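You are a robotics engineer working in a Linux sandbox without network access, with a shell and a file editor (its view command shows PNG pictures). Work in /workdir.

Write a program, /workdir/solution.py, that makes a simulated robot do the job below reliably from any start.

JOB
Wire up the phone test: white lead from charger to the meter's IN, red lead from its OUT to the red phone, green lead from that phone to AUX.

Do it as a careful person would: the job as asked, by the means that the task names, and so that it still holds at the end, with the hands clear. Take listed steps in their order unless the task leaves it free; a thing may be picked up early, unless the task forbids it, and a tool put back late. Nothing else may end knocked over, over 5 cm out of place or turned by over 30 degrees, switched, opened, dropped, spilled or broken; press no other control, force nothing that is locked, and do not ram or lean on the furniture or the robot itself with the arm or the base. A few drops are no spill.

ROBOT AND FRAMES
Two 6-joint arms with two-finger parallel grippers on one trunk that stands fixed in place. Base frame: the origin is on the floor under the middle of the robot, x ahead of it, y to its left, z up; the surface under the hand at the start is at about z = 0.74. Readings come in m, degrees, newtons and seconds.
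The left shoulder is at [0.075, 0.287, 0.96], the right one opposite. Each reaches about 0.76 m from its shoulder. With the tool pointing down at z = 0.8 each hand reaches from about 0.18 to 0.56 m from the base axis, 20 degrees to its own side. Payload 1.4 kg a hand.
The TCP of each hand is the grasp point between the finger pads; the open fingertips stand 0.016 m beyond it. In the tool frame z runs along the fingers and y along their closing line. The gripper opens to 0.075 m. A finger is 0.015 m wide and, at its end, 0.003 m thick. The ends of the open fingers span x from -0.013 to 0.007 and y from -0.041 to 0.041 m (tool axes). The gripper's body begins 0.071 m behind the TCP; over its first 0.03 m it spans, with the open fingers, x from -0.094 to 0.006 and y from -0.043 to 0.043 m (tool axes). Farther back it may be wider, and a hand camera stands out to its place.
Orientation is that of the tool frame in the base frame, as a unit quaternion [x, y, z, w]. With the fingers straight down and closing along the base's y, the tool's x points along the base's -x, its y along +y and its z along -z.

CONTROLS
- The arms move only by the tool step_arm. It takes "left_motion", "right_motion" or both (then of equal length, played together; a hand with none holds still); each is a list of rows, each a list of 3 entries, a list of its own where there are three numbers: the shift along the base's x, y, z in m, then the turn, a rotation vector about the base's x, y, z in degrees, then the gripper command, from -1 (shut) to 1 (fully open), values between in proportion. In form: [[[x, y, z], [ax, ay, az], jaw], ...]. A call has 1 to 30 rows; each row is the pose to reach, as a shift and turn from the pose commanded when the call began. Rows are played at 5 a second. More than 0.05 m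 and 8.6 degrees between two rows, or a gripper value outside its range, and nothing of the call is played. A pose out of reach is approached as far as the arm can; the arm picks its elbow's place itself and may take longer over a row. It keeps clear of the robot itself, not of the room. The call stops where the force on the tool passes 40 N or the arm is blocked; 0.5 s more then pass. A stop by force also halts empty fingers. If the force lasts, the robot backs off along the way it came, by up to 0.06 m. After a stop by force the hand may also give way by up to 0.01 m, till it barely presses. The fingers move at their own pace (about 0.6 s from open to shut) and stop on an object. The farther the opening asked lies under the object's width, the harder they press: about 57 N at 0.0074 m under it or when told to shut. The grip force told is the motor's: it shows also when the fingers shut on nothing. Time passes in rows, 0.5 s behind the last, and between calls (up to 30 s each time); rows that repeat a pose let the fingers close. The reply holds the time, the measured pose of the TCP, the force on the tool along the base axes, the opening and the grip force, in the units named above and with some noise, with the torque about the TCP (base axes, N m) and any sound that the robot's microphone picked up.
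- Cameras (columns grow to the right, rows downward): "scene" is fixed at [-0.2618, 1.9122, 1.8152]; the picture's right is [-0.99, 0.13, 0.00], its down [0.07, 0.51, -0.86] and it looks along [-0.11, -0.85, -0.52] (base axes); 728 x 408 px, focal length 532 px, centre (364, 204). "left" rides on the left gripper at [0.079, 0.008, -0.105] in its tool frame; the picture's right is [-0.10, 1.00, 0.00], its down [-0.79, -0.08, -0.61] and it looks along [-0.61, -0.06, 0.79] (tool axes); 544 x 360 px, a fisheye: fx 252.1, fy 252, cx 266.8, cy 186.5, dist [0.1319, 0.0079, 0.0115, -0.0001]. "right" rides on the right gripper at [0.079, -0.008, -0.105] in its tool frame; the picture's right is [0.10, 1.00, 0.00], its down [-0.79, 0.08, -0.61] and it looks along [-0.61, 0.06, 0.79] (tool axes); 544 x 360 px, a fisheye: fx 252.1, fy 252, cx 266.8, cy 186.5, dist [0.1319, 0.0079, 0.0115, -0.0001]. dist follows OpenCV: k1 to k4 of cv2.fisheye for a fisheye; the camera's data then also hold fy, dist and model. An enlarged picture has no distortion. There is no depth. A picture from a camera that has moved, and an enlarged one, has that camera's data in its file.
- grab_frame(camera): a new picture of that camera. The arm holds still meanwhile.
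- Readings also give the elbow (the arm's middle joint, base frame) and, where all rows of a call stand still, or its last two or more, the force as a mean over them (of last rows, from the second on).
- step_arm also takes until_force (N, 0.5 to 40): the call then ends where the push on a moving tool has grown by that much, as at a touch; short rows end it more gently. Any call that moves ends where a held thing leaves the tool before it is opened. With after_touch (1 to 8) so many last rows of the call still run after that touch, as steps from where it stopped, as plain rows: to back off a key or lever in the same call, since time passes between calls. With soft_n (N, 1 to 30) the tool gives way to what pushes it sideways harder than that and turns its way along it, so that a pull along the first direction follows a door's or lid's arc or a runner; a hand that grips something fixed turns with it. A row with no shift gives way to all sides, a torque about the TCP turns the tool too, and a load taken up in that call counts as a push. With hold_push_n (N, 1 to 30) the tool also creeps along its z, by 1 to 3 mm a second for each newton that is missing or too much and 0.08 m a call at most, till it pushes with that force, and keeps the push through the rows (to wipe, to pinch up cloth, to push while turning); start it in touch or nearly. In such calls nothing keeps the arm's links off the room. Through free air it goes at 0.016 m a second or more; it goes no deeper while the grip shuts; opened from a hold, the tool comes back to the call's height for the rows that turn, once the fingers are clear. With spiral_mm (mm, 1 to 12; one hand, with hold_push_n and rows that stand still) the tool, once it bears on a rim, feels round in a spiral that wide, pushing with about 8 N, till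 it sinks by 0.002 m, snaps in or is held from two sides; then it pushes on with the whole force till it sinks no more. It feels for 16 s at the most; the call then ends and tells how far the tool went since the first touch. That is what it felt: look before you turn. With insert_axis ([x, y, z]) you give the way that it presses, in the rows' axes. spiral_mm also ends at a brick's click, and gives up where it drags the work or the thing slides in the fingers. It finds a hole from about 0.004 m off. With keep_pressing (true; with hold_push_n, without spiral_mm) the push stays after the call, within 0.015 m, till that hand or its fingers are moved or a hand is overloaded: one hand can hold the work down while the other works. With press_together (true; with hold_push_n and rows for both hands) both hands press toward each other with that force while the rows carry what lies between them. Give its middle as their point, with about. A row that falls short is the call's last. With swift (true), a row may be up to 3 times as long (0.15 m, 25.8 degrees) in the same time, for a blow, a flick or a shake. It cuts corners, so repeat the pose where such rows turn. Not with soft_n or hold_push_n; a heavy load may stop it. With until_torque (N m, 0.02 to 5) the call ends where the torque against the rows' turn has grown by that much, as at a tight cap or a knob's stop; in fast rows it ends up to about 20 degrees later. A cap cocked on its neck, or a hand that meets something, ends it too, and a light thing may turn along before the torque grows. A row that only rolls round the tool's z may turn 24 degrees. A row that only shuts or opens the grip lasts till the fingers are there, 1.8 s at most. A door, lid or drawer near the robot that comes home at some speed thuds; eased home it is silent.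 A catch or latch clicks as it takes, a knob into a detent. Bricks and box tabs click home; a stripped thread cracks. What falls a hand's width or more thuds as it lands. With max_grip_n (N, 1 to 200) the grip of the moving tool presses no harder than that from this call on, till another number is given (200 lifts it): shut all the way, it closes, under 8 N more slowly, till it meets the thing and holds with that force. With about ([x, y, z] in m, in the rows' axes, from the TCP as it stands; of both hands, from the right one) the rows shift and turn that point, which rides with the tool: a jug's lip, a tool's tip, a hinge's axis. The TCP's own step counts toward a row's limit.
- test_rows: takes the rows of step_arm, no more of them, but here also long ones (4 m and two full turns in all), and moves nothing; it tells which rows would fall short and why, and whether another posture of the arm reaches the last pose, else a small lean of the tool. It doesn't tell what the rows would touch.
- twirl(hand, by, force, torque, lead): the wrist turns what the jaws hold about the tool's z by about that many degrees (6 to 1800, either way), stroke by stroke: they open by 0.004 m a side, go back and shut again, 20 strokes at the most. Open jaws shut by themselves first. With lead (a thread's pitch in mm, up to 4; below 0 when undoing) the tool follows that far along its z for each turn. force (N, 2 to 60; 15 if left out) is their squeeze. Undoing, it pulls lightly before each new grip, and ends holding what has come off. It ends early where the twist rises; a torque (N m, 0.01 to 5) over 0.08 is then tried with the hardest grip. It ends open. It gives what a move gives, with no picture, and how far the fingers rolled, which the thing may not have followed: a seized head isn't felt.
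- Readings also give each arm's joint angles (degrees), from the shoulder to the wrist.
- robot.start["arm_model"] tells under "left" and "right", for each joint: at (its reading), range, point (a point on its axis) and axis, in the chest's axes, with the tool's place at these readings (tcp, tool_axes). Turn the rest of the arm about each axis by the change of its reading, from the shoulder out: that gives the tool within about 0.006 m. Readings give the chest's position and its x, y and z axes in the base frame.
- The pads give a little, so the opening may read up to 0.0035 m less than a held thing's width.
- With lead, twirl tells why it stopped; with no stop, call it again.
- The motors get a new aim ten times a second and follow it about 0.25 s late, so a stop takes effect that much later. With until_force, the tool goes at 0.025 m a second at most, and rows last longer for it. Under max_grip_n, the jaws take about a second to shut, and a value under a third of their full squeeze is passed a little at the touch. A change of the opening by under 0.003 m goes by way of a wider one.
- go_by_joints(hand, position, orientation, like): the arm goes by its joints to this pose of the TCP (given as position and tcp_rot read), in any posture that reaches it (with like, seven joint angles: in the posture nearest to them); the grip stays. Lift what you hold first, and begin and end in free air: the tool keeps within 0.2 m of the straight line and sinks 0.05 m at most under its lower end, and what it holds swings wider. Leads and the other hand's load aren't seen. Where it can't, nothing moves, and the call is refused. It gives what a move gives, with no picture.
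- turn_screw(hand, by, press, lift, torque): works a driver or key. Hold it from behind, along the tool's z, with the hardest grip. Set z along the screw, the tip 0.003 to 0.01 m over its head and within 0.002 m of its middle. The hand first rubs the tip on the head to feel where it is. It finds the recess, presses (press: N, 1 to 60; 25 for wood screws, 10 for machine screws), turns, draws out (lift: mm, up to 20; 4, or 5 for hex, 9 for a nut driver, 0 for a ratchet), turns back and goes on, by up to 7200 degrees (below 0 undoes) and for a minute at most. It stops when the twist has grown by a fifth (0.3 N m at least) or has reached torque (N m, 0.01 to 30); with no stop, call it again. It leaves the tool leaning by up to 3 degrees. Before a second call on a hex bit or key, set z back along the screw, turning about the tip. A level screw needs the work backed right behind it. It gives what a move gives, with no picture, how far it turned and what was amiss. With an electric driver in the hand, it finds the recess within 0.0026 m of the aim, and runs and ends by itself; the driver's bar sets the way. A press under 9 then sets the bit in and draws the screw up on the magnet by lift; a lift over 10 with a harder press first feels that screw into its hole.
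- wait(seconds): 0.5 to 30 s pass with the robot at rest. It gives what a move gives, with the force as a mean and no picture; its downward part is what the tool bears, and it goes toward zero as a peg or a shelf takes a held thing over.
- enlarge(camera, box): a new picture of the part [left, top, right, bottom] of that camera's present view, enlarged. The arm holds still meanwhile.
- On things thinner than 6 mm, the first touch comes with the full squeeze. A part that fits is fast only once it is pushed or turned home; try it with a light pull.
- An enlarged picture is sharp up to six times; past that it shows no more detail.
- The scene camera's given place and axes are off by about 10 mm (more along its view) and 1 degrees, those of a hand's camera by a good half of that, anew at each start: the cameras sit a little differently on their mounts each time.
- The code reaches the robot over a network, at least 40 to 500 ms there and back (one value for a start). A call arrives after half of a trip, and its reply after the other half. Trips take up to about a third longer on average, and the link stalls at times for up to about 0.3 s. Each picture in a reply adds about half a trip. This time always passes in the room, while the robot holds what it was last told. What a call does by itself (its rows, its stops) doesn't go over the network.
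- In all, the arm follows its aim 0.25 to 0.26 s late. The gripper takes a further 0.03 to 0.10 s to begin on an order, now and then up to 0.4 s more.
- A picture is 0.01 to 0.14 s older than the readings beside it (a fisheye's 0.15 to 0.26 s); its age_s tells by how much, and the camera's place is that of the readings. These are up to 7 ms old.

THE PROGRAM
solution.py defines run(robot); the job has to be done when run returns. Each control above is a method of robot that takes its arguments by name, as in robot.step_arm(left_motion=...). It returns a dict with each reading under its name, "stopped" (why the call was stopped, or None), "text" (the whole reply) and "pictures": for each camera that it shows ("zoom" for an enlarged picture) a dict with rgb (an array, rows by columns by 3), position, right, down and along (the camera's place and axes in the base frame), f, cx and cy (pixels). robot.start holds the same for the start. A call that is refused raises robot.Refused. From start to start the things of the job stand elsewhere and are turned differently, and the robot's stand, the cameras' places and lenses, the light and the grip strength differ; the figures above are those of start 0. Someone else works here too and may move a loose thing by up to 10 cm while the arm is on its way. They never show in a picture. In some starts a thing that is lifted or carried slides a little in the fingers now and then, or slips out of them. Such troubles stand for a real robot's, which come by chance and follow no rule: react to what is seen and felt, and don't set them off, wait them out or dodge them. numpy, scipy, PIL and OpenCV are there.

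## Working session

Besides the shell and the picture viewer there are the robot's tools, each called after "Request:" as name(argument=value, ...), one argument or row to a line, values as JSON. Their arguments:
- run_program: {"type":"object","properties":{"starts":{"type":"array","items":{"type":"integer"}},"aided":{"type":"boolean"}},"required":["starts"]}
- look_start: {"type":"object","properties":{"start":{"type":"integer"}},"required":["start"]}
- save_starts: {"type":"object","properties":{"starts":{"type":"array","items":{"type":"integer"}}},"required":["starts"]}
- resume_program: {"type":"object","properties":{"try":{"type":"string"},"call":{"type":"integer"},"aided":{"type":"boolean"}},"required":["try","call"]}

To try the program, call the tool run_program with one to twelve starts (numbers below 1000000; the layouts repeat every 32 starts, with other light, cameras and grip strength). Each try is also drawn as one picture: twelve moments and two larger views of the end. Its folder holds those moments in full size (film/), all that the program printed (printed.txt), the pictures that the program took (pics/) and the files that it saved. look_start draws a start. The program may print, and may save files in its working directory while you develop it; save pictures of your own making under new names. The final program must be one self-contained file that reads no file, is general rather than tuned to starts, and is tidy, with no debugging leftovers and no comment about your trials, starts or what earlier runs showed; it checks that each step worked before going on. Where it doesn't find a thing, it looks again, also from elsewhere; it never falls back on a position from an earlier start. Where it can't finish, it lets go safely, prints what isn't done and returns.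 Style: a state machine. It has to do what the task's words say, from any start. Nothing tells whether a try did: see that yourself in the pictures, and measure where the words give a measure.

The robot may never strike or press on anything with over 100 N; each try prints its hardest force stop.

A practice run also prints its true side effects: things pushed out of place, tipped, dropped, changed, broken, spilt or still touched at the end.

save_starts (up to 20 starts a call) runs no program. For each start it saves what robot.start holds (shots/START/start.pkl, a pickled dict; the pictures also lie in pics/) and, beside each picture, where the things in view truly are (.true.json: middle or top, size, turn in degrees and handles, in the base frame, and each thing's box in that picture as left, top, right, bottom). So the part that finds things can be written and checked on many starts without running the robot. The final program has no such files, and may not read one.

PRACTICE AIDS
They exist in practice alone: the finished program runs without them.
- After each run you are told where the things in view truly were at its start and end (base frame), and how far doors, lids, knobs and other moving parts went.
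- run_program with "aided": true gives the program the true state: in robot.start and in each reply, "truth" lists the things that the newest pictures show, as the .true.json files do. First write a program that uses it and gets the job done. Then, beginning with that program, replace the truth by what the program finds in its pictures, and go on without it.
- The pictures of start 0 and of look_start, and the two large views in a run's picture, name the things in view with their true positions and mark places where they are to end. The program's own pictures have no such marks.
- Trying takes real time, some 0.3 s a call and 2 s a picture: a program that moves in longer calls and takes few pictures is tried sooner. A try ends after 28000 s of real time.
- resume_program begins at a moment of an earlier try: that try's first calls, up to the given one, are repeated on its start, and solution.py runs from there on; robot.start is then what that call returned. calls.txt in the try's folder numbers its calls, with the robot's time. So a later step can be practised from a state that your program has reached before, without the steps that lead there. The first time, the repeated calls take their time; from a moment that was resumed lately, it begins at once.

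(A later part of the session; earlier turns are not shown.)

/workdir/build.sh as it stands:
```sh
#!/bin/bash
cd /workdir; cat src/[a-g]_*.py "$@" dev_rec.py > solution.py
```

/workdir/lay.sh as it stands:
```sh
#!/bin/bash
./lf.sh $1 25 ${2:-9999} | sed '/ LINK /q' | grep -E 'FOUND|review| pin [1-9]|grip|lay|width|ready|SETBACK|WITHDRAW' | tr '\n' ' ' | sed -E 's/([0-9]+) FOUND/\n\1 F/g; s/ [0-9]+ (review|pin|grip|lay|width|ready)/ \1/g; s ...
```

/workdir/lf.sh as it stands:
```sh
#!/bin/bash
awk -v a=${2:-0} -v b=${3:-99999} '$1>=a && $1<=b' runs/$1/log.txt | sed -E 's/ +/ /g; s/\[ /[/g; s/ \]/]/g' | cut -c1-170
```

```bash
                if find_mount(hand):
                    break
            log(" mount", pv(inverse(hand.told_mount) @ hand.mount))
        return self.survey

    def survey(self):
        """Go along the bench till all devices are found."""
        devices = self.bench.devices
        for y, z in SURVEY_VIEWS:
            for name, seen in self.look_for([name for name in LOOKS if name not in devices], y, z).items():
                devices[name] = upright(self.hand.camera @ seen, SOCKET_Z)
            if len(devices) == len(LOOKS):
                return self.relate
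        print("Not found:", ", ".join(name for name in LOOKS if name not in devices))
        return self.finish

    def relate(self):
        """See each two neighbouring devices from one place, which ties them better than the arms' readings do."""
        bench, sightings = self.bench, []
        row = sorted(bench.devices, key=bench.middle, reverse=True)
        devices = {row[0]: bench.devices[row[0]]}
        for first, second in zip(row, row[1:]):
            for aside, z in DEVICE_VIEWS:
                seen = self.look_for((first, second), (bench.middle(first) + bench.middle(second)) / 2 + aside, z)
                if len(seen) == 2:
                    break
            for name in {first, second} - set(seen):
                seen[name] = inverse(self.hand.camera) @ bench.devices[name]
            camera = devices[first] @ inverse(seen[first])
            devices[second] = upright(camera @ seen[second], SOCKET_Z)
            sightings.append((camera[:3, 3], self.hand.camera[:3, 3]))
        frame = level_match(*zip(*sightings))
        bench.devices = {name: frame @ place for name, place in devices.items()}
        log(" devices", *[pv(self.bench.devices[name])[:4] for name in LOOKS], pv(frame)[:4])
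        return self.choose

    def take_bearings(self):
        """Anchor a hand whose readings may be far off, by a wide search for a device on its side."""
        hand = self.hand
        hand.lost = False
        for name, (aside, z) in product(self.bench.nearest(0.15 * hand.sign)[:2], DEVICE_VIEWS):
            y = self.bench.middle(name) + aside
            seen = self.look_for([name], y, z) if self.nearer_hand(y) is hand else {}
            if seen:
                hand.anchor(seen[name], self.bench.devices[name])
                break
        return self.seek

    def seek(self):
        """Look for the plug on the bench, first round where it should be, then farther off and with the other hand."""
        hand, link = self.hand, self.link
        if hand.lost:
            return self.take_bearings
        self.rounds += 1
        if self.laying and self.rounds > MAX_LAYING_ROUNDS:
            self.hindrances[link] = np.inf
            return self.choose
        if self.rounds > MAX_ROUNDS:
            return self.finish
        twins = link.shape is link.partner.shape and link.partner not in self.bench.plugged
        middle = self.last_seen.get(link, self.bench.berth(link))[1, 3] - 0.04 * link.side * twins
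        for x, aside, z, tilt in BENCH_VIEWS:
            y = np.clip(middle + aside, -0.45, 0.45)
            view = stance((x, y, z), 0, tilt * DEG)
            if y * hand.sign < -0.2 or not hand.readings(view):
                continue
            self.look_down(view)
            plugs = (confirm_plug(hand, link, guess) for guess in self.view.plugs(link))
            found = list(islice((plug for plug in plugs if plug is not None), 1 + twins))
            if len(found) > (twins and self.rounds < 3):
                self.plug = self.last_seen[link] = max(found, key=lambda plug: plug[1, 3] * link.side)
                self.view.erase(carry(self.plug, np.r_[link.shape.body, link.shape.metal]))
                log(" FOUND", LINKS.index(link), pv(self.plug)[[0, 1, 3]], pv(inverse(self.socket) @ self.plug)[:2])
                return self.review if self.laying else self.plan
        self.use(self.other_hand)
        return self.seek

    # ------------------------------------------------------------ states: deciding

    def choose(self):
        """Take up a plug not judged since things were last moved, else the one that is easiest to lay ready;
        when no more can be laid ready, the first connection that is still open."""
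        self.link = min(self.queue, key=lambda link: self.hindrances.get(link, -1))
        self.laying = self.laying and self.hindrances.get(self.link) != np.inf
        self.queue = [link for link in self.queue if link is not self.link] + [self.link]
        if not self.laying:
            if len(self.bench.plugged) == len(LINKS):
                return self.inspect
            self.link = next(link for link in LINKS if link not in self.bench.plugged)
        self.rounds, self.by_cord = 0, False
        self.use(self.socket_hand)
        log("LAY" if self.laying else "LINK", LINKS.index(self.link), self.link.name)
        return self.seek

    def review(self):
        """Leave a plug that lies ready. Move one that does not, but if that is hindered, weigh the others first."""
        link, view, berth = self.link, self.view, self.bench.berth(self.link)
        placed = self.at_berth()
        self.tangled = view.overlap(link, view.course(link, self.plug), 11 * MM).sum() > 15
        if (placed and not self.tangled) or self.moves.count(link) >= MAX_LAYING_MOVES:
            log(" ready", placed and not self.tangled)
            self.hindrances[link] = np.inf
            return self.choose
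        hindrance = self.pick_grip()
        if self.grip is None:
            self.use(self.other_hand)
            return self.seek
        taken = view.littered(berth, (-0.1, 0.015), (-0.025, 0.025), link.other_colours) > 40
        partner = self.last_seen.get(link.partner, shift(y=-0.12 * link.side) @ self.plug)
        crossing = (berth[1, 3] - partner[1, 3]) * link.side < 0.07
        hindrance += taken + 2 * crossing + 6 * placed + 2 * self.moves.count(link)
        log(" review", hindrance, "taken", taken, "crossing", crossing, "cord", self.grip.on_cord, "placed", placed, "tangled", self.tangled)
        if hindrance <= self.hindrances.get(link, 0):
            return self.approach
        self.hindrances[link] = hindrance + (link in self.hindrances)
        return self.choose

    def plan(self):
        """Choose a grip to plug in with; failing that, one with which to move the plug to its berth."""
        self.pick_grip()
        if self.grip is not None:
            return self.approach
        self.by_cord = False
        self.use(self.other_hand)
        return self.seek

    # ------------------------------------------------------------ states: picking up and laying down

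    def approach(self):
        """Come down on the plug in stages, and see at each that it is still there and just where it lies."""
        hand, grip = self.hand, self.grip
        log(" grip", grip.plugs_in, grip.opening * 1e3, pv(grip.spot)[[0, 1, 3]], pv(grip.tool)[4])
        self.by_cord = False
        hand.go(*(shift(z=z) @ self.plug @ grip.tool for z in (0.1, 0.07)), opening=grip.opening + 0.025, rest=3)
        if not self.spot_plug(0.03) and not (grip.on_cord and self.rounds > 1):
            return self.withdraw
        hand.go(*(shift(z=z) @ self.plug @ grip.tool for z in (0.06, 0.015)), opening=grip.opening, step=0.012, rest=3)
        if not self.spot_plug(0.008) and not grip.on_cord:
            return self.withdraw
        return self.descend

    def descend(self):
        """Lower the fingers till they rest lightly on the bench."""
        hand, goal = self.hand, self.plug @ self.grip.tool
        for _ in range(24):
            miss = difference(hand.place, goal)
            height = -miss[2]
            would_catch = np.linalg.norm(miss[:2]) > 1.5 * MM and 7 * MM < height < 13 * MM
            step = 0.6 * miss
            step[2] = 0 if would_catch else -np.clip(0.4 * height, 0.8 * MM, 3 * MM)
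            hand.nudge(step, rest=2)
            log("  down", difference(goal, hand.place)[:3] * 1e3, hand.force)
            if hand.force[2] > (5.5 if height < 6 * MM else 9) or height < -4 * MM:
                break
        log(" TABLE", self.link.shape.name, difference(goal, hand.place)[:3] * 1e3, hand.force)
        if hand.place[2, 3] - goal[2, 3] > 10 * MM:
            self.by_cord = not self.grip.on_cord
            return self.withdraw
        if hand.force[2] > 10:
            hand.nudge(to_vector(shift(z=MM)))
        return self.grasp

    def grasp(self):
        """Shut the fingers, and draw what they hold clear of the devices."""
        hand, grip = self.hand, self.grip
        hand.grip(grip.squeeze)
        log(" width", hand.width * 1e3)
        if not grip.fits(hand.width):
            self.by_cord = hand.width > CORD_WIDTH and not grip.on_cord
            hand.grip(grip.opening)
            return self.withdraw
        self.held, self.pushes = inverse(grip.tool), 0
        plugging = grip.plugs_in and not self.laying
        away = np.array([-np.clip(self.plug[0, 3] + 0.045 - self.bench.front(self.plug[1, 3]), 0, 0.15), 0, 0])
        if grip.draws_out:
            chord = self.plug[:3, :3] @ grip.spot[:3, 3] * (1, 1, 0)
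            away += unit(chord) * min(np.linalg.norm(chord), 0.1)
        for part in np.linspace(1, 0, 6):
            drawn = pose(part * away + (0, 0, 0.006 if grip.draws_out else 0.014)) @ hand.place
            if self.is_free(drawn, grip.width) and hand.readings(drawn):
                break
        raised = pose(part * away + (0, 0, CARRY_Z - TABLE_Z if plugging else self.lift)) @ hand.place
        hand.go(shift(z=0.006 if grip.draws_out else 0.01) @ hand.place, drawn, raised, step=0.012)
        self.check_hold()
        return self.measure if plugging else self.lay_down

    def lay_down(self):
        """Lay the plug on a bare spot as near its berth as may be, pointing at the devices.
        A swing beyond that spot brings the trailing cord along, and off another lead."""
        hand, link = self.hand, self.link
        height = self.bench.berth(link)[2, 3]
        place = upright(hand.place @ self.held, height)
        for spot, part in product(self.laying_spots(), (1,) if self.grip.on_cord else (0, 0.35, 0.7, 1)):
            goal = shift(z=3 * MM) @ spot @ turn(part * angles(inverse(spot) @ place)[0]) @ inverse(self.held)
            above = pose((0.012 * (not self.grip.on_cord), 0, self.lift)) @ goal
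            if self.is_free(goal, self.grip.opening) and hand.readings(above, goal):
                beyond = 0.4 * (spot[1, 3] - place[1, 3]) - 0.05 * link.side * self.tangled
                swing = shift(y=np.clip(beyond, -0.05, 0.05) * self.laying) @ above
                hand.go(*([swing, above] if hand.readings(swing) else [above]), step=0.015, rest=1)
                place = upright(goal @ self.held, height)
                break
        log(" lay", pv(place)[[0, 1, 3]], pv(inverse(self.socket) @ place)[:2])
        hand.go(shift(z=3 * MM) @ place @ inverse(self.held), step=0.006)
        self.last_seen[link] = place
        self.let_go(self.grip.opening)
        self.rise()
        if not self.laying:
            self.use(self.socket_hand)
            return self.seek
        self.moves.append(link)
        low, high = sorted((place[1, 3], self.plug[1, 3]))
        self.hindrances = {other: hindrance for other, hindrance in self.hindrances.items()
                           if other in self.last_seen and not low - 0.25 < self.last_seen[other][1, 3] < high + 0.25}
        return self.choose

    # ------------------------------------------------------------ states: plugging in

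    def measure(self):
        """Bring the plug before its socket and see, against the bare bench, how it sits in the fingers."""
        hand = self.hand
        for aside in (0, -0.025, 0.025):
            place = self.socket @ shift(-0.1, aside, CARRY_Z - SOCKET_Z) @ turn(pitch=22 * DEG)
            hand.go(place @ inverse(self.held), step=0.02, rest=3)
            self.check_hold()
            fit = fit_held_plug(hand, self.link, self.held)
            log(" held", fit.share, fit.count, pv(self.grip.tool @ fit.place), hand.width * 1e3)
            if fit.share > 0.75 and fit.count > 15:
                self.held = fit.place
                slid = self.grip.tool @ fit.place
                sunk = -carry(slid, (-0.6 * self.link.shape.length, 0, 0))[2]
                firm = abs(angles(slid)[1]) < 10 * DEG and sunk < 5 * MM
                seated = carry(self.socket @ inverse(self.held), hand_points(hand.width))
                return self.align if firm and self.bench.clear(seated, 0) else self.lay_down
        return self.lay_down

    def align(self):
        """Bring the plug's tip to the socket along the camera's line of sight, where depth errors do no harm."""
        for depth, radius in ((-0.045, 0.025), (-0.016, 0.008)):
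            self.hand.go(self.poised(depth), step=0.015, rest=3)
            self.sight(radius)
        for depth, tolerance in ((-7 * MM, 1.5 * MM), (-3 * MM, 0.8 * MM)):
            for _ in range(3):
                self.creep(depth, tolerance)
                self.sight(3 * MM)
                log(" aligned", np.array(self.miss()) * 1e3, pv(self.tip))
                if self.miss()[1] < tolerance + 0.7 * MM:
                    break
        self.check_hold()
        self.creep(1.0 * MM, 0.8 * MM)
        log(" touch", pv(self.tip), self.hand.force)
        return self.push

    def push(self):
        """Push harder and harder till the plug snaps home; if it does not, draw it back for another try."""
        hand, axis = self.hand, self.socket[:3, 0]
        base, start = hand.aim, hand.read[:3, 3]

        def press(force):
            lead = np.clip((hand.read[:3, 3] - start) @ axis, 0, 0.03)
            spring = hand.spring((self.socket @ self.tip)[:3, 3], axis * force)
            hand.drive([moved(pose(axis * lead) @ base, spring)], step=0.004)
            log("  press", force, lead * 1e3, pv(self.tip), hand.force, hand.heard)

        hand.heard = ""
        for force in PUSH_FORCES:
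            press(force)
            if "snap" in hand.heard:
                break
            if force > 15:
                self.sight(8 * MM)
                log(" under", force, pv(self.tip))
                if self.tip[0, 3] < 1.5 * MM:
                    break
        for eased in (force / 2, 0, -3, 0):
            press(eased)
        self.sight(8 * MM)
        self.check_hold()
        log(" PUSHED", LINKS.index(self.link), force, hand.heard, pv(self.tip), self.link.shape.reach * 1e3)
        if "snap" in hand.heard and self.tip[0, 3] > self.link.shape.reach - 6 * MM:
            return self.release
        for force in (-4, -8, -12, -16):
            if self.tip[0, 3] > -3 * MM:
                press(force)
        hand.go(self.poised(-0.04), step=0.008)
        self.pushes += 1
        return self.measure if self.pushes < len(AIM_OFFSETS) else self.lay_down

    def release(self):
        """Let go of the seated plug and draw the fingers off it."""
        self.bench.plugged.append(self.link)
        self.let_go(self.link.shape.width + 9 * MM)
        self.hand.go(pose((-0.008, 0, 0.02)) @ self.hand.place, step=0.008, rest=0)
        self.rise()
        return self.choose

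    def inspect(self):
        """Look at every socket once more; a plug that has come loose or out is done again."""
        self.inspections += 1
        for link in LINKS:
            self.link, errors = link, []
            hand = self.use(self.socket_hand)
            for aside in (-0.015, 0.025):
                view = stance(carry(self.socket, (-0.09, aside, 0.085)), 0, 24 * DEG)
                hand.go(view, rest=3, opening=FULL_OPENING)
                self.sight(0.025)
                errors.append(seat_error(hand, self.sight(4 * MM), link, self.socket))
                if errors[-1] < 3 * MM:
                    break
            else:
                log(" OUT", self.link.name, errors)
                self.bench.plugged.remove(link)
                if self.inspections == MAX_INSPECTIONS:
                    return self.finish
                return self.regrip if min(errors) < np.inf else self.choose
        return self.finish

    def regrip(self):
        """Take hold of a plug that hangs loose in its socket."""
        hand, shape = self.hand, self.link.shape
        self.grip, self.pushes, self.rounds = Grip(body_spot(shape), 33, shape.width, 10, True), 0, 0
        goal = self.socket @ shift(-2 * MM) @ self.grip.tool
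        for z in (0.05, 0.018):
            hand.go(shift(z=z) @ goal, step=0.012, rest=3, opening=self.grip.opening)
            self.sight(0.015)
        for _ in range(12):
            miss = difference(hand.place, goal)
            if np.linalg.norm(miss[:3]) < 1.5 * MM:
                break
            miss[2] = max(miss[2], -6 * MM)
            hand.nudge(0.6 * miss)
        hand.grip(0)
        self.held = inverse(self.grip.tool)
        self.check_hold()
        return self.push

    # ------------------------------------------------------------ states: getting out of the way

    def withdraw(self):
        self.rise()
        return self.seek

    def recover(self):
        """After a setback: put down what the fingers hold, rise, and begin the step anew."""
        hand = self.hand
        hand.lost, self.setbacks = True, self.setbacks + 1
        with suppress(*self.failures):
            hand.go(pose((-0.012, 0, 0.006)) @ hand.place, step=0.006)
        if self.held is not None and hand.width > CORD_WIDTH:
            x, y = hand.place[:2, 3]
            with suppress(*self.failures):
                hand.go(pose((min(x, self.bench.front(y) - 0.1), y, TABLE_Z + 0.022), hand.place[:3, :3]), step=0.01)
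        with suppress(*self.failures):
            self.let_go(max(hand.opening, 0.025))
        with suppress(*self.failures):
            self.rise()
        if self.setbacks >= MAX_SETBACKS:
            return self.finish
        if self.link is None:
            return self.calibrate
        return self.choose if self.link in self.bench.plugged else self.seek

    def finish(self):
        """Take both hands clear of the bench, and tell how things stand."""
        for hand in self.hands:
            try:
                self.park(hand)
            except self.failures:
                print(f"The {hand.side} hand could not be parked.")
        undone = [link.name for link in LINKS if link not in self.bench.plugged]
        print("Not done: " + "; ".join(undone) if undone else "All three leads are plugged in.")

    # ------------------------------------------------------------ helpers: the hands

    @property
    def socket(self):
        return self.bench.socket(self.link)

    @property
    def socket_hand(self):
        return self.nearer_hand(self.socket[1, 3])

    @property
    def other_hand(self):
        return self.hands[self.hand is self.hands[0]]

    def nearer_hand(self, y):
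        return self.hands[int(y < 0)]

    def use(self, hand):
        """Make way for a hand by parking the other."""
        if hand is not self.hand:
            self.park(self.hand)
            self.hand = hand
        return hand

    @staticmethod
    def park(hand):
        above = shift(z=max(0, 0.9 - hand.place[2, 3])) @ hand.place
        hand.go(above, stance((0.30, hand.sign * 0.38, 1.0), 0, 15 * DEG), step=0.04, rest=1)

    def rise(self):
        hand = self.hand
        hand.go(shift(z=max(0, 0.87 - hand.place[2, 3])) @ hand.place, step=0.02, rest=0)

    def let_go(self, opening):
        self.held = None
        self.hand.grip(opening)

    def check_hold(self):
        if not self.grip.fits(self.hand.width):
            raise Setback("the plug has left the fingers")

    # ------------------------------------------------------------ helpers: grips and places

    @property
    def lift(self):
        """How high a lead is raised to move it over the bench."""
        return 0.012 if self.grip.on_cord else CARRY_Z - TABLE_Z if self.bench.plugged else 0.03

    def is_free(self, tool, opening, to_come=()):
        """Whether the gripper has room at a pose."""
        return self.bench.clear(carry(tool, hand_points(opening)), 7 * MM, to_come)

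    def at_berth(self):
        """Whether the plug lies where it can be picked up when its turn comes."""
        link, shape = self.link, self.link.shape
        along, half = (-shape.length - 5 * MM, shape.reach), shape.width / 2 + 10 * MM
        return (self.view.littered(self.plug, along, (-half, half), link.other_colours) < 10
                and link.berth[0] < (inverse(self.socket) @ self.plug)[1, 3] < link.berth[2]
                and self.first_grip(plugging_grips(shape), to_come=link.earlier) is not None)

    def laying_spots(self):
        """Places round the plug's berth; those that are near it and bare come first."""
        link, berth = self.link, self.bench.berth(self.link)

        def cost(spot):
            aside = (inverse(self.socket) @ spot)[1, 3]
            litter = self.view.littered(spot, (-0.04, 0.015), (-0.024, 0.024), link.other_colours)
            outside = not link.berth[0] + 0.012 < aside < link.berth[2] - 0.012
            return np.linalg.norm(spot[:2, 3] - berth[:2, 3]) + min(litter * 0.5 * MM, 0.05) + 0.1 * outside

        grid = product(np.arange(-0.03, 0.065, 0.015), np.arange(-0.15, 0.155, 0.01))
        return sorted((berth @ shift(x, y) for x, y in grid), key=cost)

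    def pick_grip(self):
        """Pick the best grip on the lead, if there is any; gives how much speaks against it.
        A plug whose cord runs under another lead must not be carried over that lead, or the two would be hooked."""
        link, shape, view = self.link, self.link.shape, self.view
        course = view.course(link, self.plug)
        dbg("top", view, course, self.plug)
        pin = max(np.flatnonzero(view.overlap(link, course, MM) > 1), default=0)
        pivot = course[min(pin, len(course) - 1)]
        hooks = pin and view.sweeps_over(link, pivot[:3, 3], self.plug[:3, 3], self.bench.berth(link)[:3, 3])
        cord = [inverse(self.plug) @ place for place in course[:22 if link.partner in self.bench.plugged else None]]
        tried = 8 + 3 * (self.rounds // 3)
        on_cord = cord_grips(shape, cord[tried:] + cord[8:tried])
        on_plug = [] if self.by_cord else plugging_grips(shape) * (self.hand is self.socket_hand) + moving_grips(shape)
        beyond = cord_grips(shape, cord[max(pin + 4, 8):], draws_out=True) if hooks else []
        risk = 9 if hooks else 3 if pin else 0
        log("  pin", pin, hooks)
        for hindrance, grips, careful in ((5, beyond, True), (risk, on_plug, True), (risk + 2, on_cord, True),
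                                          (risk + 4, on_plug + on_cord, False)):
            self.grip = self.first_grip(grips, careful)
            if self.grip is not None:
                return hindrance
        return np.inf

    def first_grip(self, grips, careful=True, to_come=()):
        """The first grip that the arm can take without touching anything; a careful one also needs a bare bench."""
        for grip in grips:
            goal = self.plug @ grip.tool
            if ((not careful or grip.has_room(self.view, self.plug)) and self.is_free(goal, grip.opening, to_come)
                    and self.hand.readings(shift(z=0.1) @ goal, goal)):
                return grip
        return None

    # ------------------------------------------------------------ helpers: looking

    def look_for(self, names, y, z):
        """Look at the row of devices from one place; gives the poses, in the camera's frame, of those that show."""
        hand = self.use(self.nearer_hand(y))
        hand.go(stance((0.35, y, z), 0, 35 * DEG), rest=3, opening=FULL_OPENING)
        wide = hand.look((0.51, y, SOCKET_Z), 0.6)
        seen = {name: find_device(hand, wide, LOOKS[name], self.hidden) for name in names}
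        return {name: place for name, place in seen.items() if place is not None}

    def look_down(self, view):
        """Anchor the hand on a device that shows from a pose, and map the leads on the bench below it."""
        hand, y = self.hand, view[1, 3]
        hand.go(view, rest=3, opening=FULL_OPENING)
        for name in self.bench.nearest(y)[:2]:
            if track_device(hand, LOOKS[name], self.bench.devices[name], 0.04, self.hidden) is not None:
                break
        self.view = TopView(hand, hand.look(carry(hand.camera, (0, 0, 1)), 0.7), (0.4, y), 0.23, self.bench.bodies())

    def spot_plug(self, radius):
        """See the lying plug again from close by, and anchor the hand on it."""
        hand, link = self.hand, self.link
        middle = carry(self.plug, (-link.shape.length / 2, 0, 0))
        picture = hand.look(middle, (radius + 0.022) / np.linalg.norm(middle - hand.camera[:3, 3]))
        fit = fit_lying_plug(hand, picture, link, self.plug, radius)
        if fit.share < 0.65 or fit.count < 20:
            return False
        log("  spot", pv(inverse(self.plug) @ fit.place)[:4])
        known = pose(self.plug[:3, 3], fit.place[:3, :3])
        hand.anchor(inverse(picture.place) @ fit.place, known)
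        self.plug = upright(known, known[2, 3])
        return True

    def hidden(self, points):
        """Which points of the camera's frame lie behind the fingers, the held plug or a seated one."""
        hand, camera = self.hand, inverse(self.hand.camera)
        plugs = [(link.shape, camera @ self.bench.socket(link)) for link in self.bench.plugged]
        if self.held is not None:
            plugs.append((self.link.shape, inverse(hand.mount) @ self.held))
        return np.any([hand.hides(points)] + [covers(part, place, points, 0.005) for shape, place in plugs
                                              for part in (shape.body, shape.sleeve, shape.cord)], axis=0)

    def sight(self, radius):
        """Anchor the hand on the device that it is working at; gives the picture."""
        name = self.link.device
        for widened in (radius, radius + 0.02):
            picture = track_device(self.hand, LOOKS[name], self.bench.devices[name], widened, self.hidden)
            if picture is not None:
                return picture
        raise Setback(f"the {name} does not show where it should")

    # ------------------------------------------------------------ helpers: aiming

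    @property
    def tip(self):
        """The held plug's tip in the socket's frame."""
        return inverse(self.socket) @ self.hand.place @ self.held @ shift(self.link.shape.reach)

    def poised(self, depth):
        """The tool's pose with the plug square to the socket and its tip on the line of sight to it."""
        tip = self.held @ shift(self.link.shape.reach)
        camera = (inverse(tip) @ self.hand.mount)[:3, 3]
        return self.socket @ pose(camera * depth / camera[0] + AIM_OFFSETS[self.pushes]) @ inverse(tip)

    def miss(self):
        """How deep the tip is, and how far off the line of sight."""
        depth = self.tip[0, 3]
        wanted = inverse(self.socket) @ self.poised(depth) @ self.held @ shift(self.link.shape.reach)
        return depth, np.linalg.norm(wanted[:3, 3] - self.tip[:3, 3])

    def creep(self, goal, tolerance):
        """Work the tip forward to a depth in steps small enough for the joints' friction, or till it is held up."""
        depths = []
        for _ in range(16):
            depth, off = self.miss()
            left = goal - depth
            if left < 1 * MM and off < tolerance:
                return
            step = 0.6 * difference(self.hand.place, self.poised(min(depth, goal + 1.5 * MM)))
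            if left >= 1 * MM and off < tolerance + 0.4 * max(0, -depth - 2.5 * MM):
                depths.append(depth)
                if depth > -1.6 * MM and len(depths) > 3 and depth - depths[-4] < 0.5 * MM:
                    return
                step += difference(self.poised(depth), self.poised(depth + np.clip(0.4 * left, 1 * MM, 3 * MM)))
            self.hand.nudge(step)
            log("   creep", np.array(self.miss()) * 1e3, pv(self.tip), self.hand.force)


def run(robot):
    Job(robot).run()
E
python - <<'E'
from ed import *
sub('src/a_geom.py',('import copy\n','import copy\nfrom contextlib import suppress\n'))
sub('src/f_see.py',('''when the plug is home; None if the socket shows no plug."""''','''when the plug is home; infinite if no plug shows."""'''),
("if fit.share > 0.6 else None","if fit.share > 0.6 else np.inf"))
E
python strip.py; ./build.sh; python - <<'E'
import ast,re,collections,builtins
s=open('/workdir/final.py').read(); t=ast.parse(s)
names=collections.Counter(re.findall(r'[A-Za-z_]\w*',s))
defs=set()
for n in ast.walk(t):
    if isinstance(n,(ast.FunctionDef,ast.ClassDef)): defs.add(n.name)
    elif isinstance(n,ast.Name) and isinstance(n.ctx,ast.Store): defs.add(n.id)
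    elif isinstance(n,ast.Attribute) and isinstance(n.ctx,ast.Store): defs.add(n.attr)
    elif isinstance(n,ast.arg): defs.add(n.arg)
    elif isinstance(n,ast.alias): defs.add(n.asname or n.name)
print('once:',[d for d in defs if names[d]==1])
print('undefined:',{n.id for n in ast.walk(t) if isinstance(n,ast.Name) and n.id not in defs and not hasattr(builtins,n.id)})
for f in ast.walk(t):
    if isinstance(f,ast.FunctionDef):
        st={n.id for n in ast.walk(f) if isinstance(n,ast.Name) and isinstance(n.ctx,ast.Store)}|{a.arg for a in f.args.args}
        ld={n.id for n in ast.walk(f) if isinstance(n,ast.Name) and isinstance(n.ctx,ast.Load)}
        if st-ld-{'_','self'}: print(f.name,st-ld)
E
```

```text
1615 lines; over 120:
once: []
undefined: set()
fine {'place'}
```

```bash
cd /workdir && sed -i 's/if self.inspections == MAX_INSPECTIONS/if self.inspections >= MAX_INSPECTIONS/' src/g_job.py && sed -i 's/"_CAP", 1800/"_CAP", 2600/; s/_CAP., 1800/_CAP'"'"', 2600/' dev_rec.py && grep -n "_CAP =" dev_rec.py && ./build.sh && python -c "import solution" && python replay.py 025_start34 200 new log 2>&1 | tail -3
```

```text
4:_CAP = globals().get('_CAP', 2600)
diverged at 108 step_arm enlarge
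```

Request:
run_program(
  starts=[41,64,65,69,72,74,78,79,82,86,91,93],
)

```text
start 41: the program ran to its end; ended at 1001 s after 576 calls; force stops 0; side effects: none; picture: runs/026_start41/film.png
truly, at the start (base frame, m): white lead middle [0.345, 0.178, 0.742]; white wide plug middle [0.419, 0.27, 0.744], turned -67.0 degrees; white small plug middle [0.452, 0.159, 0.744], turned -67.0 degrees; red lead middle [0.415, 0.001, 0.742]; red wide plug middle [0.494, 0.091, 0.744], turned -71.0 degrees; red small plug middle [0.522, -0.027, 0.744], turned -71.0 degrees; green lead middle [0.24, -0.09, 0.737]; green jack plug middle [0.36, -0.083, 0.744], turned -115.0 degrees; green jack plug middle [0.299, -0.186, 0.744], turned -115.0 degrees; burnt charging board middle [0.35, 0.44, 0.743], turned -90.0 degrees; new charging board middle [0.4, 0.55, 0.751], turned -90.0 degrees; board rest middle [0.4, 0.55, 0.744], turned -90.0 degrees
truly, at the end (base frame, m): white lead middle [0.418, 0.157, 0.76]; white wide plug middle [0.511, 0.23, 0.78], turned -90.0 degrees; white small plug middle [0.511, 0.087, 0.78], turned -90.0 degrees; red lead middle [0.417, -0.04, 0.76]; red wide plug middle [0.511, 0.033, 0.78], turned -90.0 degrees; red small plug middle [0.511, -0.111, 0.78], turned -90.0 degrees; green lead middle [0.417, -0.205, 0.76]; green jack plug middle [0.514, -0.14, 0.78], turned -90.0 degrees; green jack plug middle [0.514, -0.27, 0.78], turned -90.0 degrees; burnt charging board middle [0.35, 0.44, 0.743], turned -90.0 degrees; new charging board middle [0.4, 0.55, 0.751], turned -90.0 degrees; board rest middle [0.4, 0.55, 0.744], turned -90.0 degrees
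All three leads are plugged in.

start 64: the program ran to its end; ended at 961 s after 591 calls; force stops 0; side effects: none; picture: runs/026_start64/film.png
truly, at the start (base frame, m): white lead middle [0.38, 0.304, 0.742]; white wide plug middle [0.497, 0.314, 0.744], turned -113.0 degrees; white small plug middle [0.441, 0.213, 0.744], turned -113.0 degrees; red lead middle [0.276, -0.009, 0.742]; red wide plug middle [0.36, 0.076, 0.744], turned -73.0 degrees; red small plug middle [0.382, -0.042, 0.744], turned -74.0 degrees; green lead middle [0.287, -0.127, 0.742]; green jack plug middle [0.406, -0.099, 0.744], turned -105.0 degrees; green jack plug middle [0.362, -0.211, 0.744], turned -105.0 degrees; burnt charging board middle [0.3, 0.44, 0.743], turned -90.0 degrees
truly, at the end (base frame, m): white lead middle [0.368, 0.157, 0.76]; white wide plug middle [0.461, 0.23, 0.78], turned -90.0 degrees; white small plug middle [0.461, 0.087, 0.78], turned -90.0 degrees; red lead middle [0.367, -0.04, 0.76]; red wide plug middle [0.461, 0.033, 0.78], turned -90.0 degrees; red small plug middle [0.461, -0.111, 0.78], turned -90.0 degrees; green lead middle [0.367, -0.206, 0.76]; green jack plug middle [0.464, -0.14, 0.78], turned -90.0 degrees; green jack plug middle [0.464, -0.27, 0.78], turned -89.0 degrees; burnt charging board middle [0.3, 0.44, 0.743], turned -90.0 degrees; new charging board middle [0.35, 0.55, 0.751], turned -90.0 degrees; board rest middle [0.35, 0.55, 0.744], turned -90.0 degrees
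All three leads are plugged in.

start 65: the program ran to its end; ended at 815 s after 520 calls; force stops 0; side effects: none; picture: runs/026_start65/film.png
truly, at the start (base frame, m): white lead middle [0.39, 0.276, 0.742]; white wide plug middle [0.496, 0.328, 0.744], turned -92.0 degrees; white small plug middle [0.479, 0.213, 0.744], turned -92.0 degrees; red lead middle [0.366, 0.077, 0.742]; red wide plug middle [0.449, 0.163, 0.744], turned -73.0 degrees; red small plug middle [0.472, 0.044, 0.744], turned -73.0 degrees; green lead middle [0.354, -0.239, 0.742]; green jack plug middle [0.431, -0.144, 0.744], turned -67.0 degrees; green jack plug middle [0.466, -0.26, 0.744], turned -67.0 degrees; burnt charging board middle [0.35, 0.49, 0.743], turned -90.0 degrees; new charging board middle [0.4, 0.6, 0.751], turned -90.0 degrees; board rest middle [0.4, 0.6, 0.744], turned -90.0 degrees
truly, at the end (base frame, m): white lead middle [0.418, 0.207, 0.76]; white wide plug middle [0.511, 0.28, 0.78], turned -90.0 degrees; white small plug middle [0.511, 0.137, 0.78], turned -90.0 degrees; red lead middle [0.417, 0.01, 0.76]; red wide plug middle [0.511, 0.083, 0.78], turned -90.0 degrees; red small plug middle [0.511, -0.061, 0.78], turned -90.0 degrees; green lead middle [0.417, -0.155, 0.76]; green jack plug middle [0.514, -0.09, 0.78], turned -90.0 degrees; green jack plug middle [0.514, -0.22, 0.78], turned -90.0 degrees; burnt charging board middle [0.35, 0.49, 0.743], turned -90.0 degrees; board rest middle [0.4, 0.6, 0.744], turned -90.0 degrees; new charging board middle [0.4, 0.6, 0.751], turned -90.0 degrees
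All three leads are plugged in.

start 69: the program ran to its end; ended at 913 s after 564 calls; force stops 0; side effects: none; picture: runs/026_start69/film.png
truly, at the start (base frame, m): white lead middle [0.305, 0.171, 0.742]; white wide plug middle [0.374, 0.262, 0.744], turned -62.0 degrees; white small plug middle [0.417, 0.155, 0.744], turned -62.0 degrees; red lead middle [0.26, 0.003, 0.742]; red wide plug middle [0.323, 0.105, 0.744], turned -61.0 degrees; red small plug middle [0.37, -0.006, 0.744], turned -61.0 degrees; green lead middle [0.299, -0.183, 0.742]; green jack plug middle [0.402, -0.118, 0.744], turned -87.0 degrees; green jack plug middle [0.397, -0.239, 0.744], turned -87.0 degrees; burnt charging board middle [0.3, 0.44, 0.743], turned -90.0 degrees
truly, at the end (base frame, m): white lead middle [0.368, 0.163, 0.76]; white wide plug middle [0.461, 0.23, 0.78], turned -90.0 degrees; white small plug middle [0.461, 0.087, 0.78], turned -90.0 degrees; red lead middle [0.367, -0.04, 0.76]; red wide plug middle [0.461, 0.033, 0.78], turned -90.0 degrees; red small plug middle [0.461, -0.111, 0.78], turned -90.0 degrees; green lead middle [0.367, -0.205, 0.76]; green jack plug middle [0.464, -0.14, 0.78], turned -90.0 degrees; green jack plug middle [0.464, -0.27, 0.78], turned -90.0 degrees; burnt charging board middle [0.3, 0.44, 0.743], turned -90.0 degrees; new charging board middle [0.35, 0.55, 0.751], turned -90.0 degrees; board rest middle [0.35, 0.55, 0.744], turned -90.0 degrees
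All three leads are plugged in.

start 72: the program ran to its end; ended at 789 s after 480 calls; force stops 0; side effects: none; picture: runs/026_start72/film.png
truly, at the start (base frame, m): white lead middle [0.275, 0.153, 0.742]; white wide plug middle [0.389, 0.179, 0.744], turned -106.0 degrees; white small plug middle [0.346, 0.072, 0.744], turned -106.0 degrees; red lead middle [0.34, -0.067, 0.742]; red wide plug middle [0.436, 0.004, 0.744], turned -83.0 degrees; red small plug middle [0.439, -0.117, 0.744], turned -83.0 degrees; green lead middle [0.267, -0.289, 0.742]; green jack plug middle [0.369, -0.222, 0.744], turned -85.0 degrees; green jack plug middle [0.367, -0.342, 0.744], turned -85.0 degrees; burnt charging board middle [0.3, 0.39, 0.743], turned -90.0 degrees; new charging board middle [0.35, 0.5, 0.751], turned -90.0 degrees; board rest middle [0.35, 0.5, 0.744], turned -90.0 degrees; phone leaflet middle [0.566, 0.69, 0.882], turned -90.0 degrees
truly, at the end (base frame, m): white lead middle [0.368, 0.108, 0.759]; white wide plug middle [0.461, 0.18, 0.78], turned -90.0 degrees; white small plug middle [0.461, 0.037, 0.779], turned -90.0 degrees; red lead middle [0.367, -0.09, 0.76]; red wide plug middle [0.461, -0.017, 0.78], turned -90.0 degrees; red small plug middle [0.461, -0.161, 0.78], turned -90.0 degrees; green lead middle [0.367, -0.256, 0.76]; green jack plug middle [0.464, -0.19, 0.78], turned -90.0 degrees; green jack plug middle [0.464, -0.32, 0.78], turned -90.0 degrees; burnt charging board middle [0.3, 0.39, 0.743], turned -90.0 degrees; new charging board middle [0.35, 0.5, 0.751], turned -90.0 degrees; board rest middle [0.35, 0.5, 0.744], turned -90.0 degrees; phone leaflet middle [0.566, 0.69, 0.882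], turned -90.0 degrees
All three leads are plugged in.

start 74: the program ran to its end; ended at 1222 s after 799 calls; force stops 0; side effects: none; picture: runs/026_start74/film.png
truly, at the start (base frame, m): white lead middle [0.349, 0.278, 0.742]; white wide plug middle [0.439, 0.354, 0.744], turned -78.0 degrees; white small plug middle [0.451, 0.239, 0.744], turned -78.0 degrees; red lead middle [0.39, 0.02, 0.743]; red wide plug middle [0.468, 0.11, 0.744], turned -68.0 degrees; red small plug middle [0.498, -0.005, 0.745], turned -70.0 degrees; green lead middle [0.381, -0.053, 0.743]; green jack plug middle [0.501, -0.064, 0.744], turned -123.0 degrees; green jack plug middle [0.427, -0.158, 0.744], turned -125.0 degrees; burnt charging board middle [0.35, 0.54, 0.743], turned -90.0 degrees
truly, at the end (base frame, m): white lead middle [0.418, 0.258, 0.76]; white wide plug middle [0.511, 0.33, 0.78], turned -90.0 degrees; white small plug middle [0.511, 0.187, 0.78], turned -90.0 degrees; red lead middle [0.419, 0.055, 0.759]; red wide plug middle [0.511, 0.133, 0.78], turned -90.0 degrees; red small plug middle [0.511, -0.011, 0.78], turned -90.0 degrees; green lead middle [0.425, -0.081, 0.761]; green jack plug middle [0.514, -0.04, 0.78], turned -90.0 degrees; green jack plug middle [0.514, -0.17, 0.78], turned -90.0 degrees; burnt charging board middle [0.35, 0.54, 0.743], turned -90.0 degrees; board rest middle [0.4, 0.65, 0.744], turned -90.0 degrees; new charging board middle [0.4, 0.65, 0.751], turned -90.0 degrees
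All three leads are plugged in.

start 78: the program ran to its end; ended at 1011 s after 606 calls; force stops 0; side effects: none; picture: runs/026_start78/film.png
truly, at the start (base frame, m): white lead middle [0.256, 0.101, 0.742]; white wide plug middle [0.361, 0.155, 0.744], turned -91.0 degrees; white small plug middle [0.346, 0.04, 0.744], turned -91.0 degrees; red lead middle [0.317, -0.086, 0.742]; red wide plug middle [0.42, -0.026, 0.744], turned -89.0 degrees; red small plug middle [0.41, -0.146, 0.744], turned -89.0 degrees; green lead middle [0.267, -0.302, 0.742]; green jack plug middle [0.388, -0.289, 0.744], turned -112.0 degrees; green jack plug middle [0.332, -0.396, 0.744], turned -112.0 degrees; burnt charging board middle [0.3, 0.34, 0.743], turned -90.0 degrees
truly, at the end (base frame, m): white lead middle [0.368, 0.057, 0.76]; white wide plug middle [0.461, 0.13, 0.78], turned -90.0 degrees; white small plug middle [0.461, -0.013, 0.78], turned -90.0 degrees; red lead middle [0.367, -0.14, 0.76]; red wide plug middle [0.461, -0.067, 0.78], turned -90.0 degrees; red small plug middle [0.461, -0.211, 0.78], turned -90.0 degrees; green lead middle [0.367, -0.306, 0.76]; green jack plug middle [0.464, -0.24, 0.78], turned -90.0 degrees; green jack plug middle [0.464, -0.37, 0.78], turned -89.0 degrees; burnt charging board middle [0.3, 0.34, 0.743], turned -90.0 degrees; new charging board middle [0.35, 0.45, 0.751], turned -90.0 degrees; board rest middle [0.35, 0.45, 0.744], turned -90.0 degrees; phone leaflet middle [0.566, 0.64, 0.882], turned -90.0 degrees
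All three leads are plugged in.

start 79: the program ran to its end; ended at 923 s after 590 calls; force stops 0; side effects: none; picture: runs/026_start79/film.png
truly, at the start (base frame, m): white lead middle [0.344, 0.245, 0.742]; white wide plug middle [0.446, 0.304, 0.744], turned -88.0 degrees; white small plug middle [0.437, 0.189, 0.744], turned -88.0 degrees; red lead middle [0.333, -0.008, 0.742]; red wide plug middle [0.45, 0.016, 0.744], turned -107.0 degrees; red small plug middle [0.402, -0.095, 0.744], turned -107.0 degrees; green lead middle [0.357, -0.112, 0.743]; green jack plug middle [0.479, -0.123, 0.744], turned -124.0 degrees; green jack plug middle [0.402, -0.216, 0.744], turned -124.0 degrees; burnt charging board middle [0.35, 0.44, 0.743], turned -90.0 degrees
truly, at the end (base frame, m): white lead middle [0.418, 0.157, 0.759]; white wide plug middle [0.511, 0.23, 0.78], turned -90.0 degrees; white small plug middle [0.511, 0.087, 0.779], turned -90.0 degrees; red lead middle [0.417, -0.04, 0.76]; red wide plug middle [0.511, 0.033, 0.78], turned -90.0 degrees; red small plug middle [0.511, -0.111, 0.78], turned -90.0 degrees; green lead middle [0.416, -0.205, 0.76]; green jack plug middle [0.514, -0.14, 0.78], turned -90.0 degrees; green jack plug middle [0.514, -0.27, 0.779], turned -90.0 degrees; burnt charging board middle [0.35, 0.44, 0.743], turned -90.0 degrees; new charging board middle [0.4, 0.55, 0.751], turned -90.0 degrees; board rest middle [0.4, 0.55, 0.744], turned -90.0 degrees
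All three leads are plugged in.

start 82: the program ran to its end; ended at 838 s after 567 calls; force stops 0; side effects: none; picture: runs/026_start82/film.png
truly, at the start (base frame, m): white lead middle [0.389, 0.256, 0.742]; white wide plug middle [0.505, 0.274, 0.744], turned -110.0 degrees; white small plug middle [0.455, 0.17, 0.744], turned -110.0 degrees; red lead middle [0.322, 0.026, 0.742]; red wide plug middle [0.441, 0.017, 0.744], turned -124.0 degrees; red small plug middle [0.364, -0.076, 0.744], turned -124.0 degrees; green lead middle [0.368, -0.172, 0.742]; green jack plug middle [0.488, -0.151, 0.744], turned -108.0 degrees; green jack plug middle [0.439, -0.261, 0.744], turned -108.0 degrees; burnt charging board middle [0.35, 0.39, 0.743], turned -90.0 degrees
truly, at the end (base frame, m): white lead middle [0.418, 0.108, 0.76]; white wide plug middle [0.511, 0.18, 0.78], turned -90.0 degrees; white small plug middle [0.511, 0.037, 0.78], turned -90.0 degrees; red lead middle [0.417, -0.09, 0.76]; red wide plug middle [0.511, -0.017, 0.78], turned -90.0 degrees; red small plug middle [0.511, -0.161, 0.78], turned -90.0 degrees; green lead middle [0.417, -0.254, 0.76]; green jack plug middle [0.514, -0.19, 0.78], turned -90.0 degrees; green jack plug middle [0.514, -0.32, 0.78], turned -90.0 degrees; burnt charging board middle [0.35, 0.39, 0.743], turned -90.0 degrees; new charging board middle [0.4, 0.5, 0.751], turned -90.0 degrees; board rest middle [0.4, 0.5, 0.744], turned -90.0 degrees
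All three leads are plugged in.

start 86: the program ran to its end; ended at 859 s after 541 calls; force stops 0; side effects: none; picture: runs/026_start86/film.png
truly, at the start (base frame, m): white lead middle [0.302, 0.161, 0.742]; white wide plug middle [0.405, 0.218, 0.744], turned -89.0 degrees; white small plug middle [0.394, 0.102, 0.744], turned -89.0 degrees; red lead middle [0.331, 0.019, 0.742]; red wide plug middle [0.451, 0.014, 0.744], turned -122.0 degrees; red small plug middle [0.377, -0.082, 0.744], turned -122.0 degrees; green lead middle [0.297, -0.163, 0.742]; green jack plug middle [0.418, -0.152, 0.744], turned -113.0 degrees; green jack plug middle [0.36, -0.257, 0.744], turned -113.0 degrees; burnt charging board middle [0.35, 0.39, 0.743], turned -90.0 degrees
truly, at the end (base frame, m): white lead middle [0.418, 0.107, 0.76]; white wide plug middle [0.511, 0.18, 0.78], turned -90.0 degrees; white small plug middle [0.511, 0.037, 0.78], turned -90.0 degrees; red lead middle [0.417, -0.089, 0.76]; red wide plug middle [0.511, -0.017, 0.78], turned -90.0 degrees; red small plug middle [0.511, -0.161, 0.78], turned -90.0 degrees; green lead middle [0.417, -0.255, 0.76]; green jack plug middle [0.514, -0.19, 0.78], turned -90.0 degrees; green jack plug middle [0.514, -0.32, 0.78], turned -90.0 degrees; burnt charging board middle [0.35, 0.39, 0.743], turned -90.0 degrees; new charging board middle [0.4, 0.5, 0.751], turned -90.0 degrees; board rest middle [0.4, 0.5, 0.744], turned -90.0 degrees
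All three leads are plugged in.

start 91: the program ran to its end; ended at 890 s after 559 calls; force stops 0; side effects: none; picture: runs/026_start91/film.png
truly, at the start (base frame, m): white lead middle [0.312, 0.29, 0.742]; white wide plug middle [0.375, 0.389, 0.744], turned -61.0 degrees; white small plug middle [0.42, 0.282, 0.744], turned -61.0 degrees; red lead middle [0.323, 0.14, 0.742]; red wide plug middle [0.413, 0.219, 0.744], turned -78.0 degrees; red small plug middle [0.425, 0.099, 0.744], turned -78.0 degrees; green lead middle [0.285, -0.102, 0.742]; green jack plug middle [0.358, -0.005, 0.744], turned -65.0 degrees; green jack plug middle [0.398, -0.119, 0.744], turned -65.0 degrees; burnt charging board middle [0.3, 0.54, 0.743], turned -90.0 degrees
truly, at the end (base frame, m): white lead middle [0.368, 0.258, 0.759]; white wide plug middle [0.461, 0.33, 0.78], turned -90.0 degrees; white small plug middle [0.461, 0.187, 0.78], turned -90.0 degrees; red lead middle [0.367, 0.06, 0.76]; red wide plug middle [0.461, 0.133, 0.78], turned -90.0 degrees; red small plug middle [0.461, -0.011, 0.78], turned -90.0 degrees; green lead middle [0.367, -0.106, 0.76]; green jack plug middle [0.464, -0.04, 0.78], turned -90.0 degrees; green jack plug middle [0.464, -0.17, 0.78], turned -90.0 degrees; burnt charging board middle [0.3, 0.54, 0.743], turned -90.0 degrees; board rest middle [0.35, 0.65, 0.744], turned -90.0 degrees; new charging board middle [0.35, 0.65, 0.751], turned -90.0 degrees
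All three leads are plugged in.

start 93: the program ran to its end; ended at 822 s after 526 calls; force stops 0; side effects: none; picture: runs/026_start93/film.png
truly, at the start (base frame, m): white lead middle [0.272, 0.271, 0.742]; white wide plug middle [0.38, 0.319, 0.744], turned -94.0 degrees; white small plug middle [0.359, 0.205, 0.744], turned -94.0 degrees; red lead middle [0.325, 0.011, 0.742]; red wide plug middle [0.387, 0.113, 0.744], turned -61.0 degrees; red small plug middle [0.435, 0.002, 0.744], turned -61.0 degrees; green lead middle [0.226, -0.09, 0.742]; green jack plug middle [0.347, -0.076, 0.744], turned -112.0 degrees; green jack plug middle [0.291, -0.183, 0.744], turned -112.0 degrees; burnt charging board middle [0.3, 0.49, 0.743], turned -90.0 degrees
truly, at the end (base frame, m): white lead middle [0.368, 0.207, 0.759]; white wide plug middle [0.461, 0.28, 0.78], turned -90.0 degrees; white small plug middle [0.461, 0.137, 0.78], turned -90.0 degrees; red lead middle [0.367, 0.01, 0.76]; red wide plug middle [0.461, 0.083, 0.78], turned -90.0 degrees; red small plug middle [0.461, -0.061, 0.78], turned -90.0 degrees; green lead middle [0.367, -0.155, 0.76]; green jack plug middle [0.464, -0.09, 0.78], turned -90.0 degrees; green jack plug middle [0.464, -0.22, 0.78], turned -90.0 degrees; burnt charging board middle [0.3, 0.49, 0.743], turned -90.0 degrees; board rest middle [0.35, 0.6, 0.744], turned -90.0 degrees; new charging board middle [0.35, 0.6, 0.751], turned -90.0 degrees
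All three leads are plugged in.
```

```bash
cd /workdir; cp solution.py keep_026.py; cp -r src src_026; for s in 41 64 65 69 72 74 78 79 82 86 91 93; do echo -n "$s: "; grep PUSHED runs/026_start$s/log.txt | awk '{printf "%s:%s%s ",$3,$4,($5=="snap"?"":"X")}'; echo -n " seat max "; grep ' seat ' runs/026_start$s/log.txt | awk '$NF>m{m=$NF} END{printf "%s n=%d",m,NR}'; echo " withdraw $(grep -c WITHDRAW runs/026_start$s/log.txt) lays $(grep -c ' lay ' runs/026_start$s/log.txt)"; grep SETBACK runs/026_start$s/log.txt | cut -c1-130; done; ./lay.sh 026_start74 | grep -v LAY
```

```text
41: 0:13 1:13 2:16 3:13 4:16 5:16  seat max 0.5 n=6 withdraw 0 lays 5
64: 0:13 1:9 2:16 3:13 4:16 5:16  seat max 0.35 n=6 withdraw 0 lays 6
65: 0:16 1:9 2:16 3:13 4:16 5:16  seat max 0.46 n=6 withdraw 0 lays 3
69: 0:16 1:9 2:16 3:16 4:16 5:16  seat max 0.28 n=6 withdraw 0 lays 3
72: 0:13 1:13 2:16 3:13 4:16 5:16  seat max 1.09 n=6 withdraw 0 lays 1
74: 0:9 1:16X 1:9 2:16 3:13 4:19 5:16  seat max 0.64 n=6 withdraw 0 lays 6
78: 0:13 1:9 2:16 3:13 4:13 5:16  seat max 0.51 n=6 withdraw 0 lays 3
328 SETBACK Setback stopped in row 6 (right hand): the arm was blocked; the commanded pose is now the measured one
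79: 0:13 1:9 2:13 3:13 4:16 5:19  seat max 1.3 n=6 withdraw 0 lays 4
82: 0:13 1:9 2:16 3:13 4:16 5:16  seat max 0.41 n=6 withdraw 0 lays 5
86: 0:13 1:13 2:16 3:16 4:16 5:16  seat max 0.52 n=6 withdraw 0 lays 4
91: 0:13 1:9 2:16 3:16 4:16 5:16  seat max 0.65 n=6 withdraw 0 lays 5
93: 0:13 1:9 2:19 3:13 4:16 5:16  seat max 0.52 n=6 withdraw 0 lays 4

45 F 4 [512 -66 -33] [-14 -30] pin 16 F review 5 crossing T tangled T 
49 F 3 [513 3 20] [-13 11] review 7 taken T placed T tangled T 
71 F 4 [512 -65 -32] [-14 -29] pin 16 F review 5 crossing T tangled T grip T 23 [-15 0 0] 33 width 7 lay [446 -90 -0] [-80 -55] 
100 F 3 [495 -4 19] [-31 2] pin 34 F review 9 placed T tangled T 
111 F 4 [449 -101 -26] [-77 -65] pin 20 F review 13 crossing T placed T tangled T 
115 F 3 [494 -4 19] [-32 2] pin 34 F review 9 placed T tangled T grip T 27 [-15 0 0] 33 width 11 lay [446 3 -0] [-80 10] 
156 F 4 [450 -101 -38] [-76 -65] pin 24 F review 13 crossing T placed T tangled T 
160 F 3 [454 6 13] [-72 13] pin 28 F review 12 taken T placed T tangled T 
164 F 3 [453 6 13] [-73 13] pin 28 F review 12 taken T placed T tangled T grip T 27 [-15 0 0] 33 width 11 lay [446 3 -0] [-80 10] 
204 F 4 [452 -101 -47] [-74 -65] pin 25 F review 13 crossing T placed T tangled T 
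208 F 3 [450 3 6] [-76 10] pin 27 T review 16 taken T cord T placed T tangled T 
213 F 4 [451 -102 -47] [-74 -66] pin 25 F review 13 crossing T placed T tangled T grip T 23 [-15 0 0] 33 width 7 lay [446 -90 -0] [-80 -55] 
252 F 3 [443 -9 8] [-83 -2] pin 27 F review 13 placed T tangled T 
257 F 4 [454 -103 -24] [-72 -67] pin 26 F review 15 crossing T placed T tangled T 
261 F 3 [443 -8 8] [-83 -1] pin 27 F review 13 placed T tangled T grip T 27 [-15 0 0] 33 width 11 lay [446 3 -0] [-80 10] 
302 F 4 [456 -104 -46] [-69 -68] pin 26 F review 15 crossing T placed T tangled T 
306 F 3 [447 2 6] [-79 9] ready F 
311 F 4 [456 -104 -46] [-70 -68] pin 26 F review 15 crossing T placed T tangled T grip T 23 [-15 0 0] 33 width 7 lay [446 -90 -0] [-80 -55] 
348 F 3 [441 -5 5] [-85 1] ready F 
353 F 4 [456 -105 -26] [-70 -69] ready F 
```

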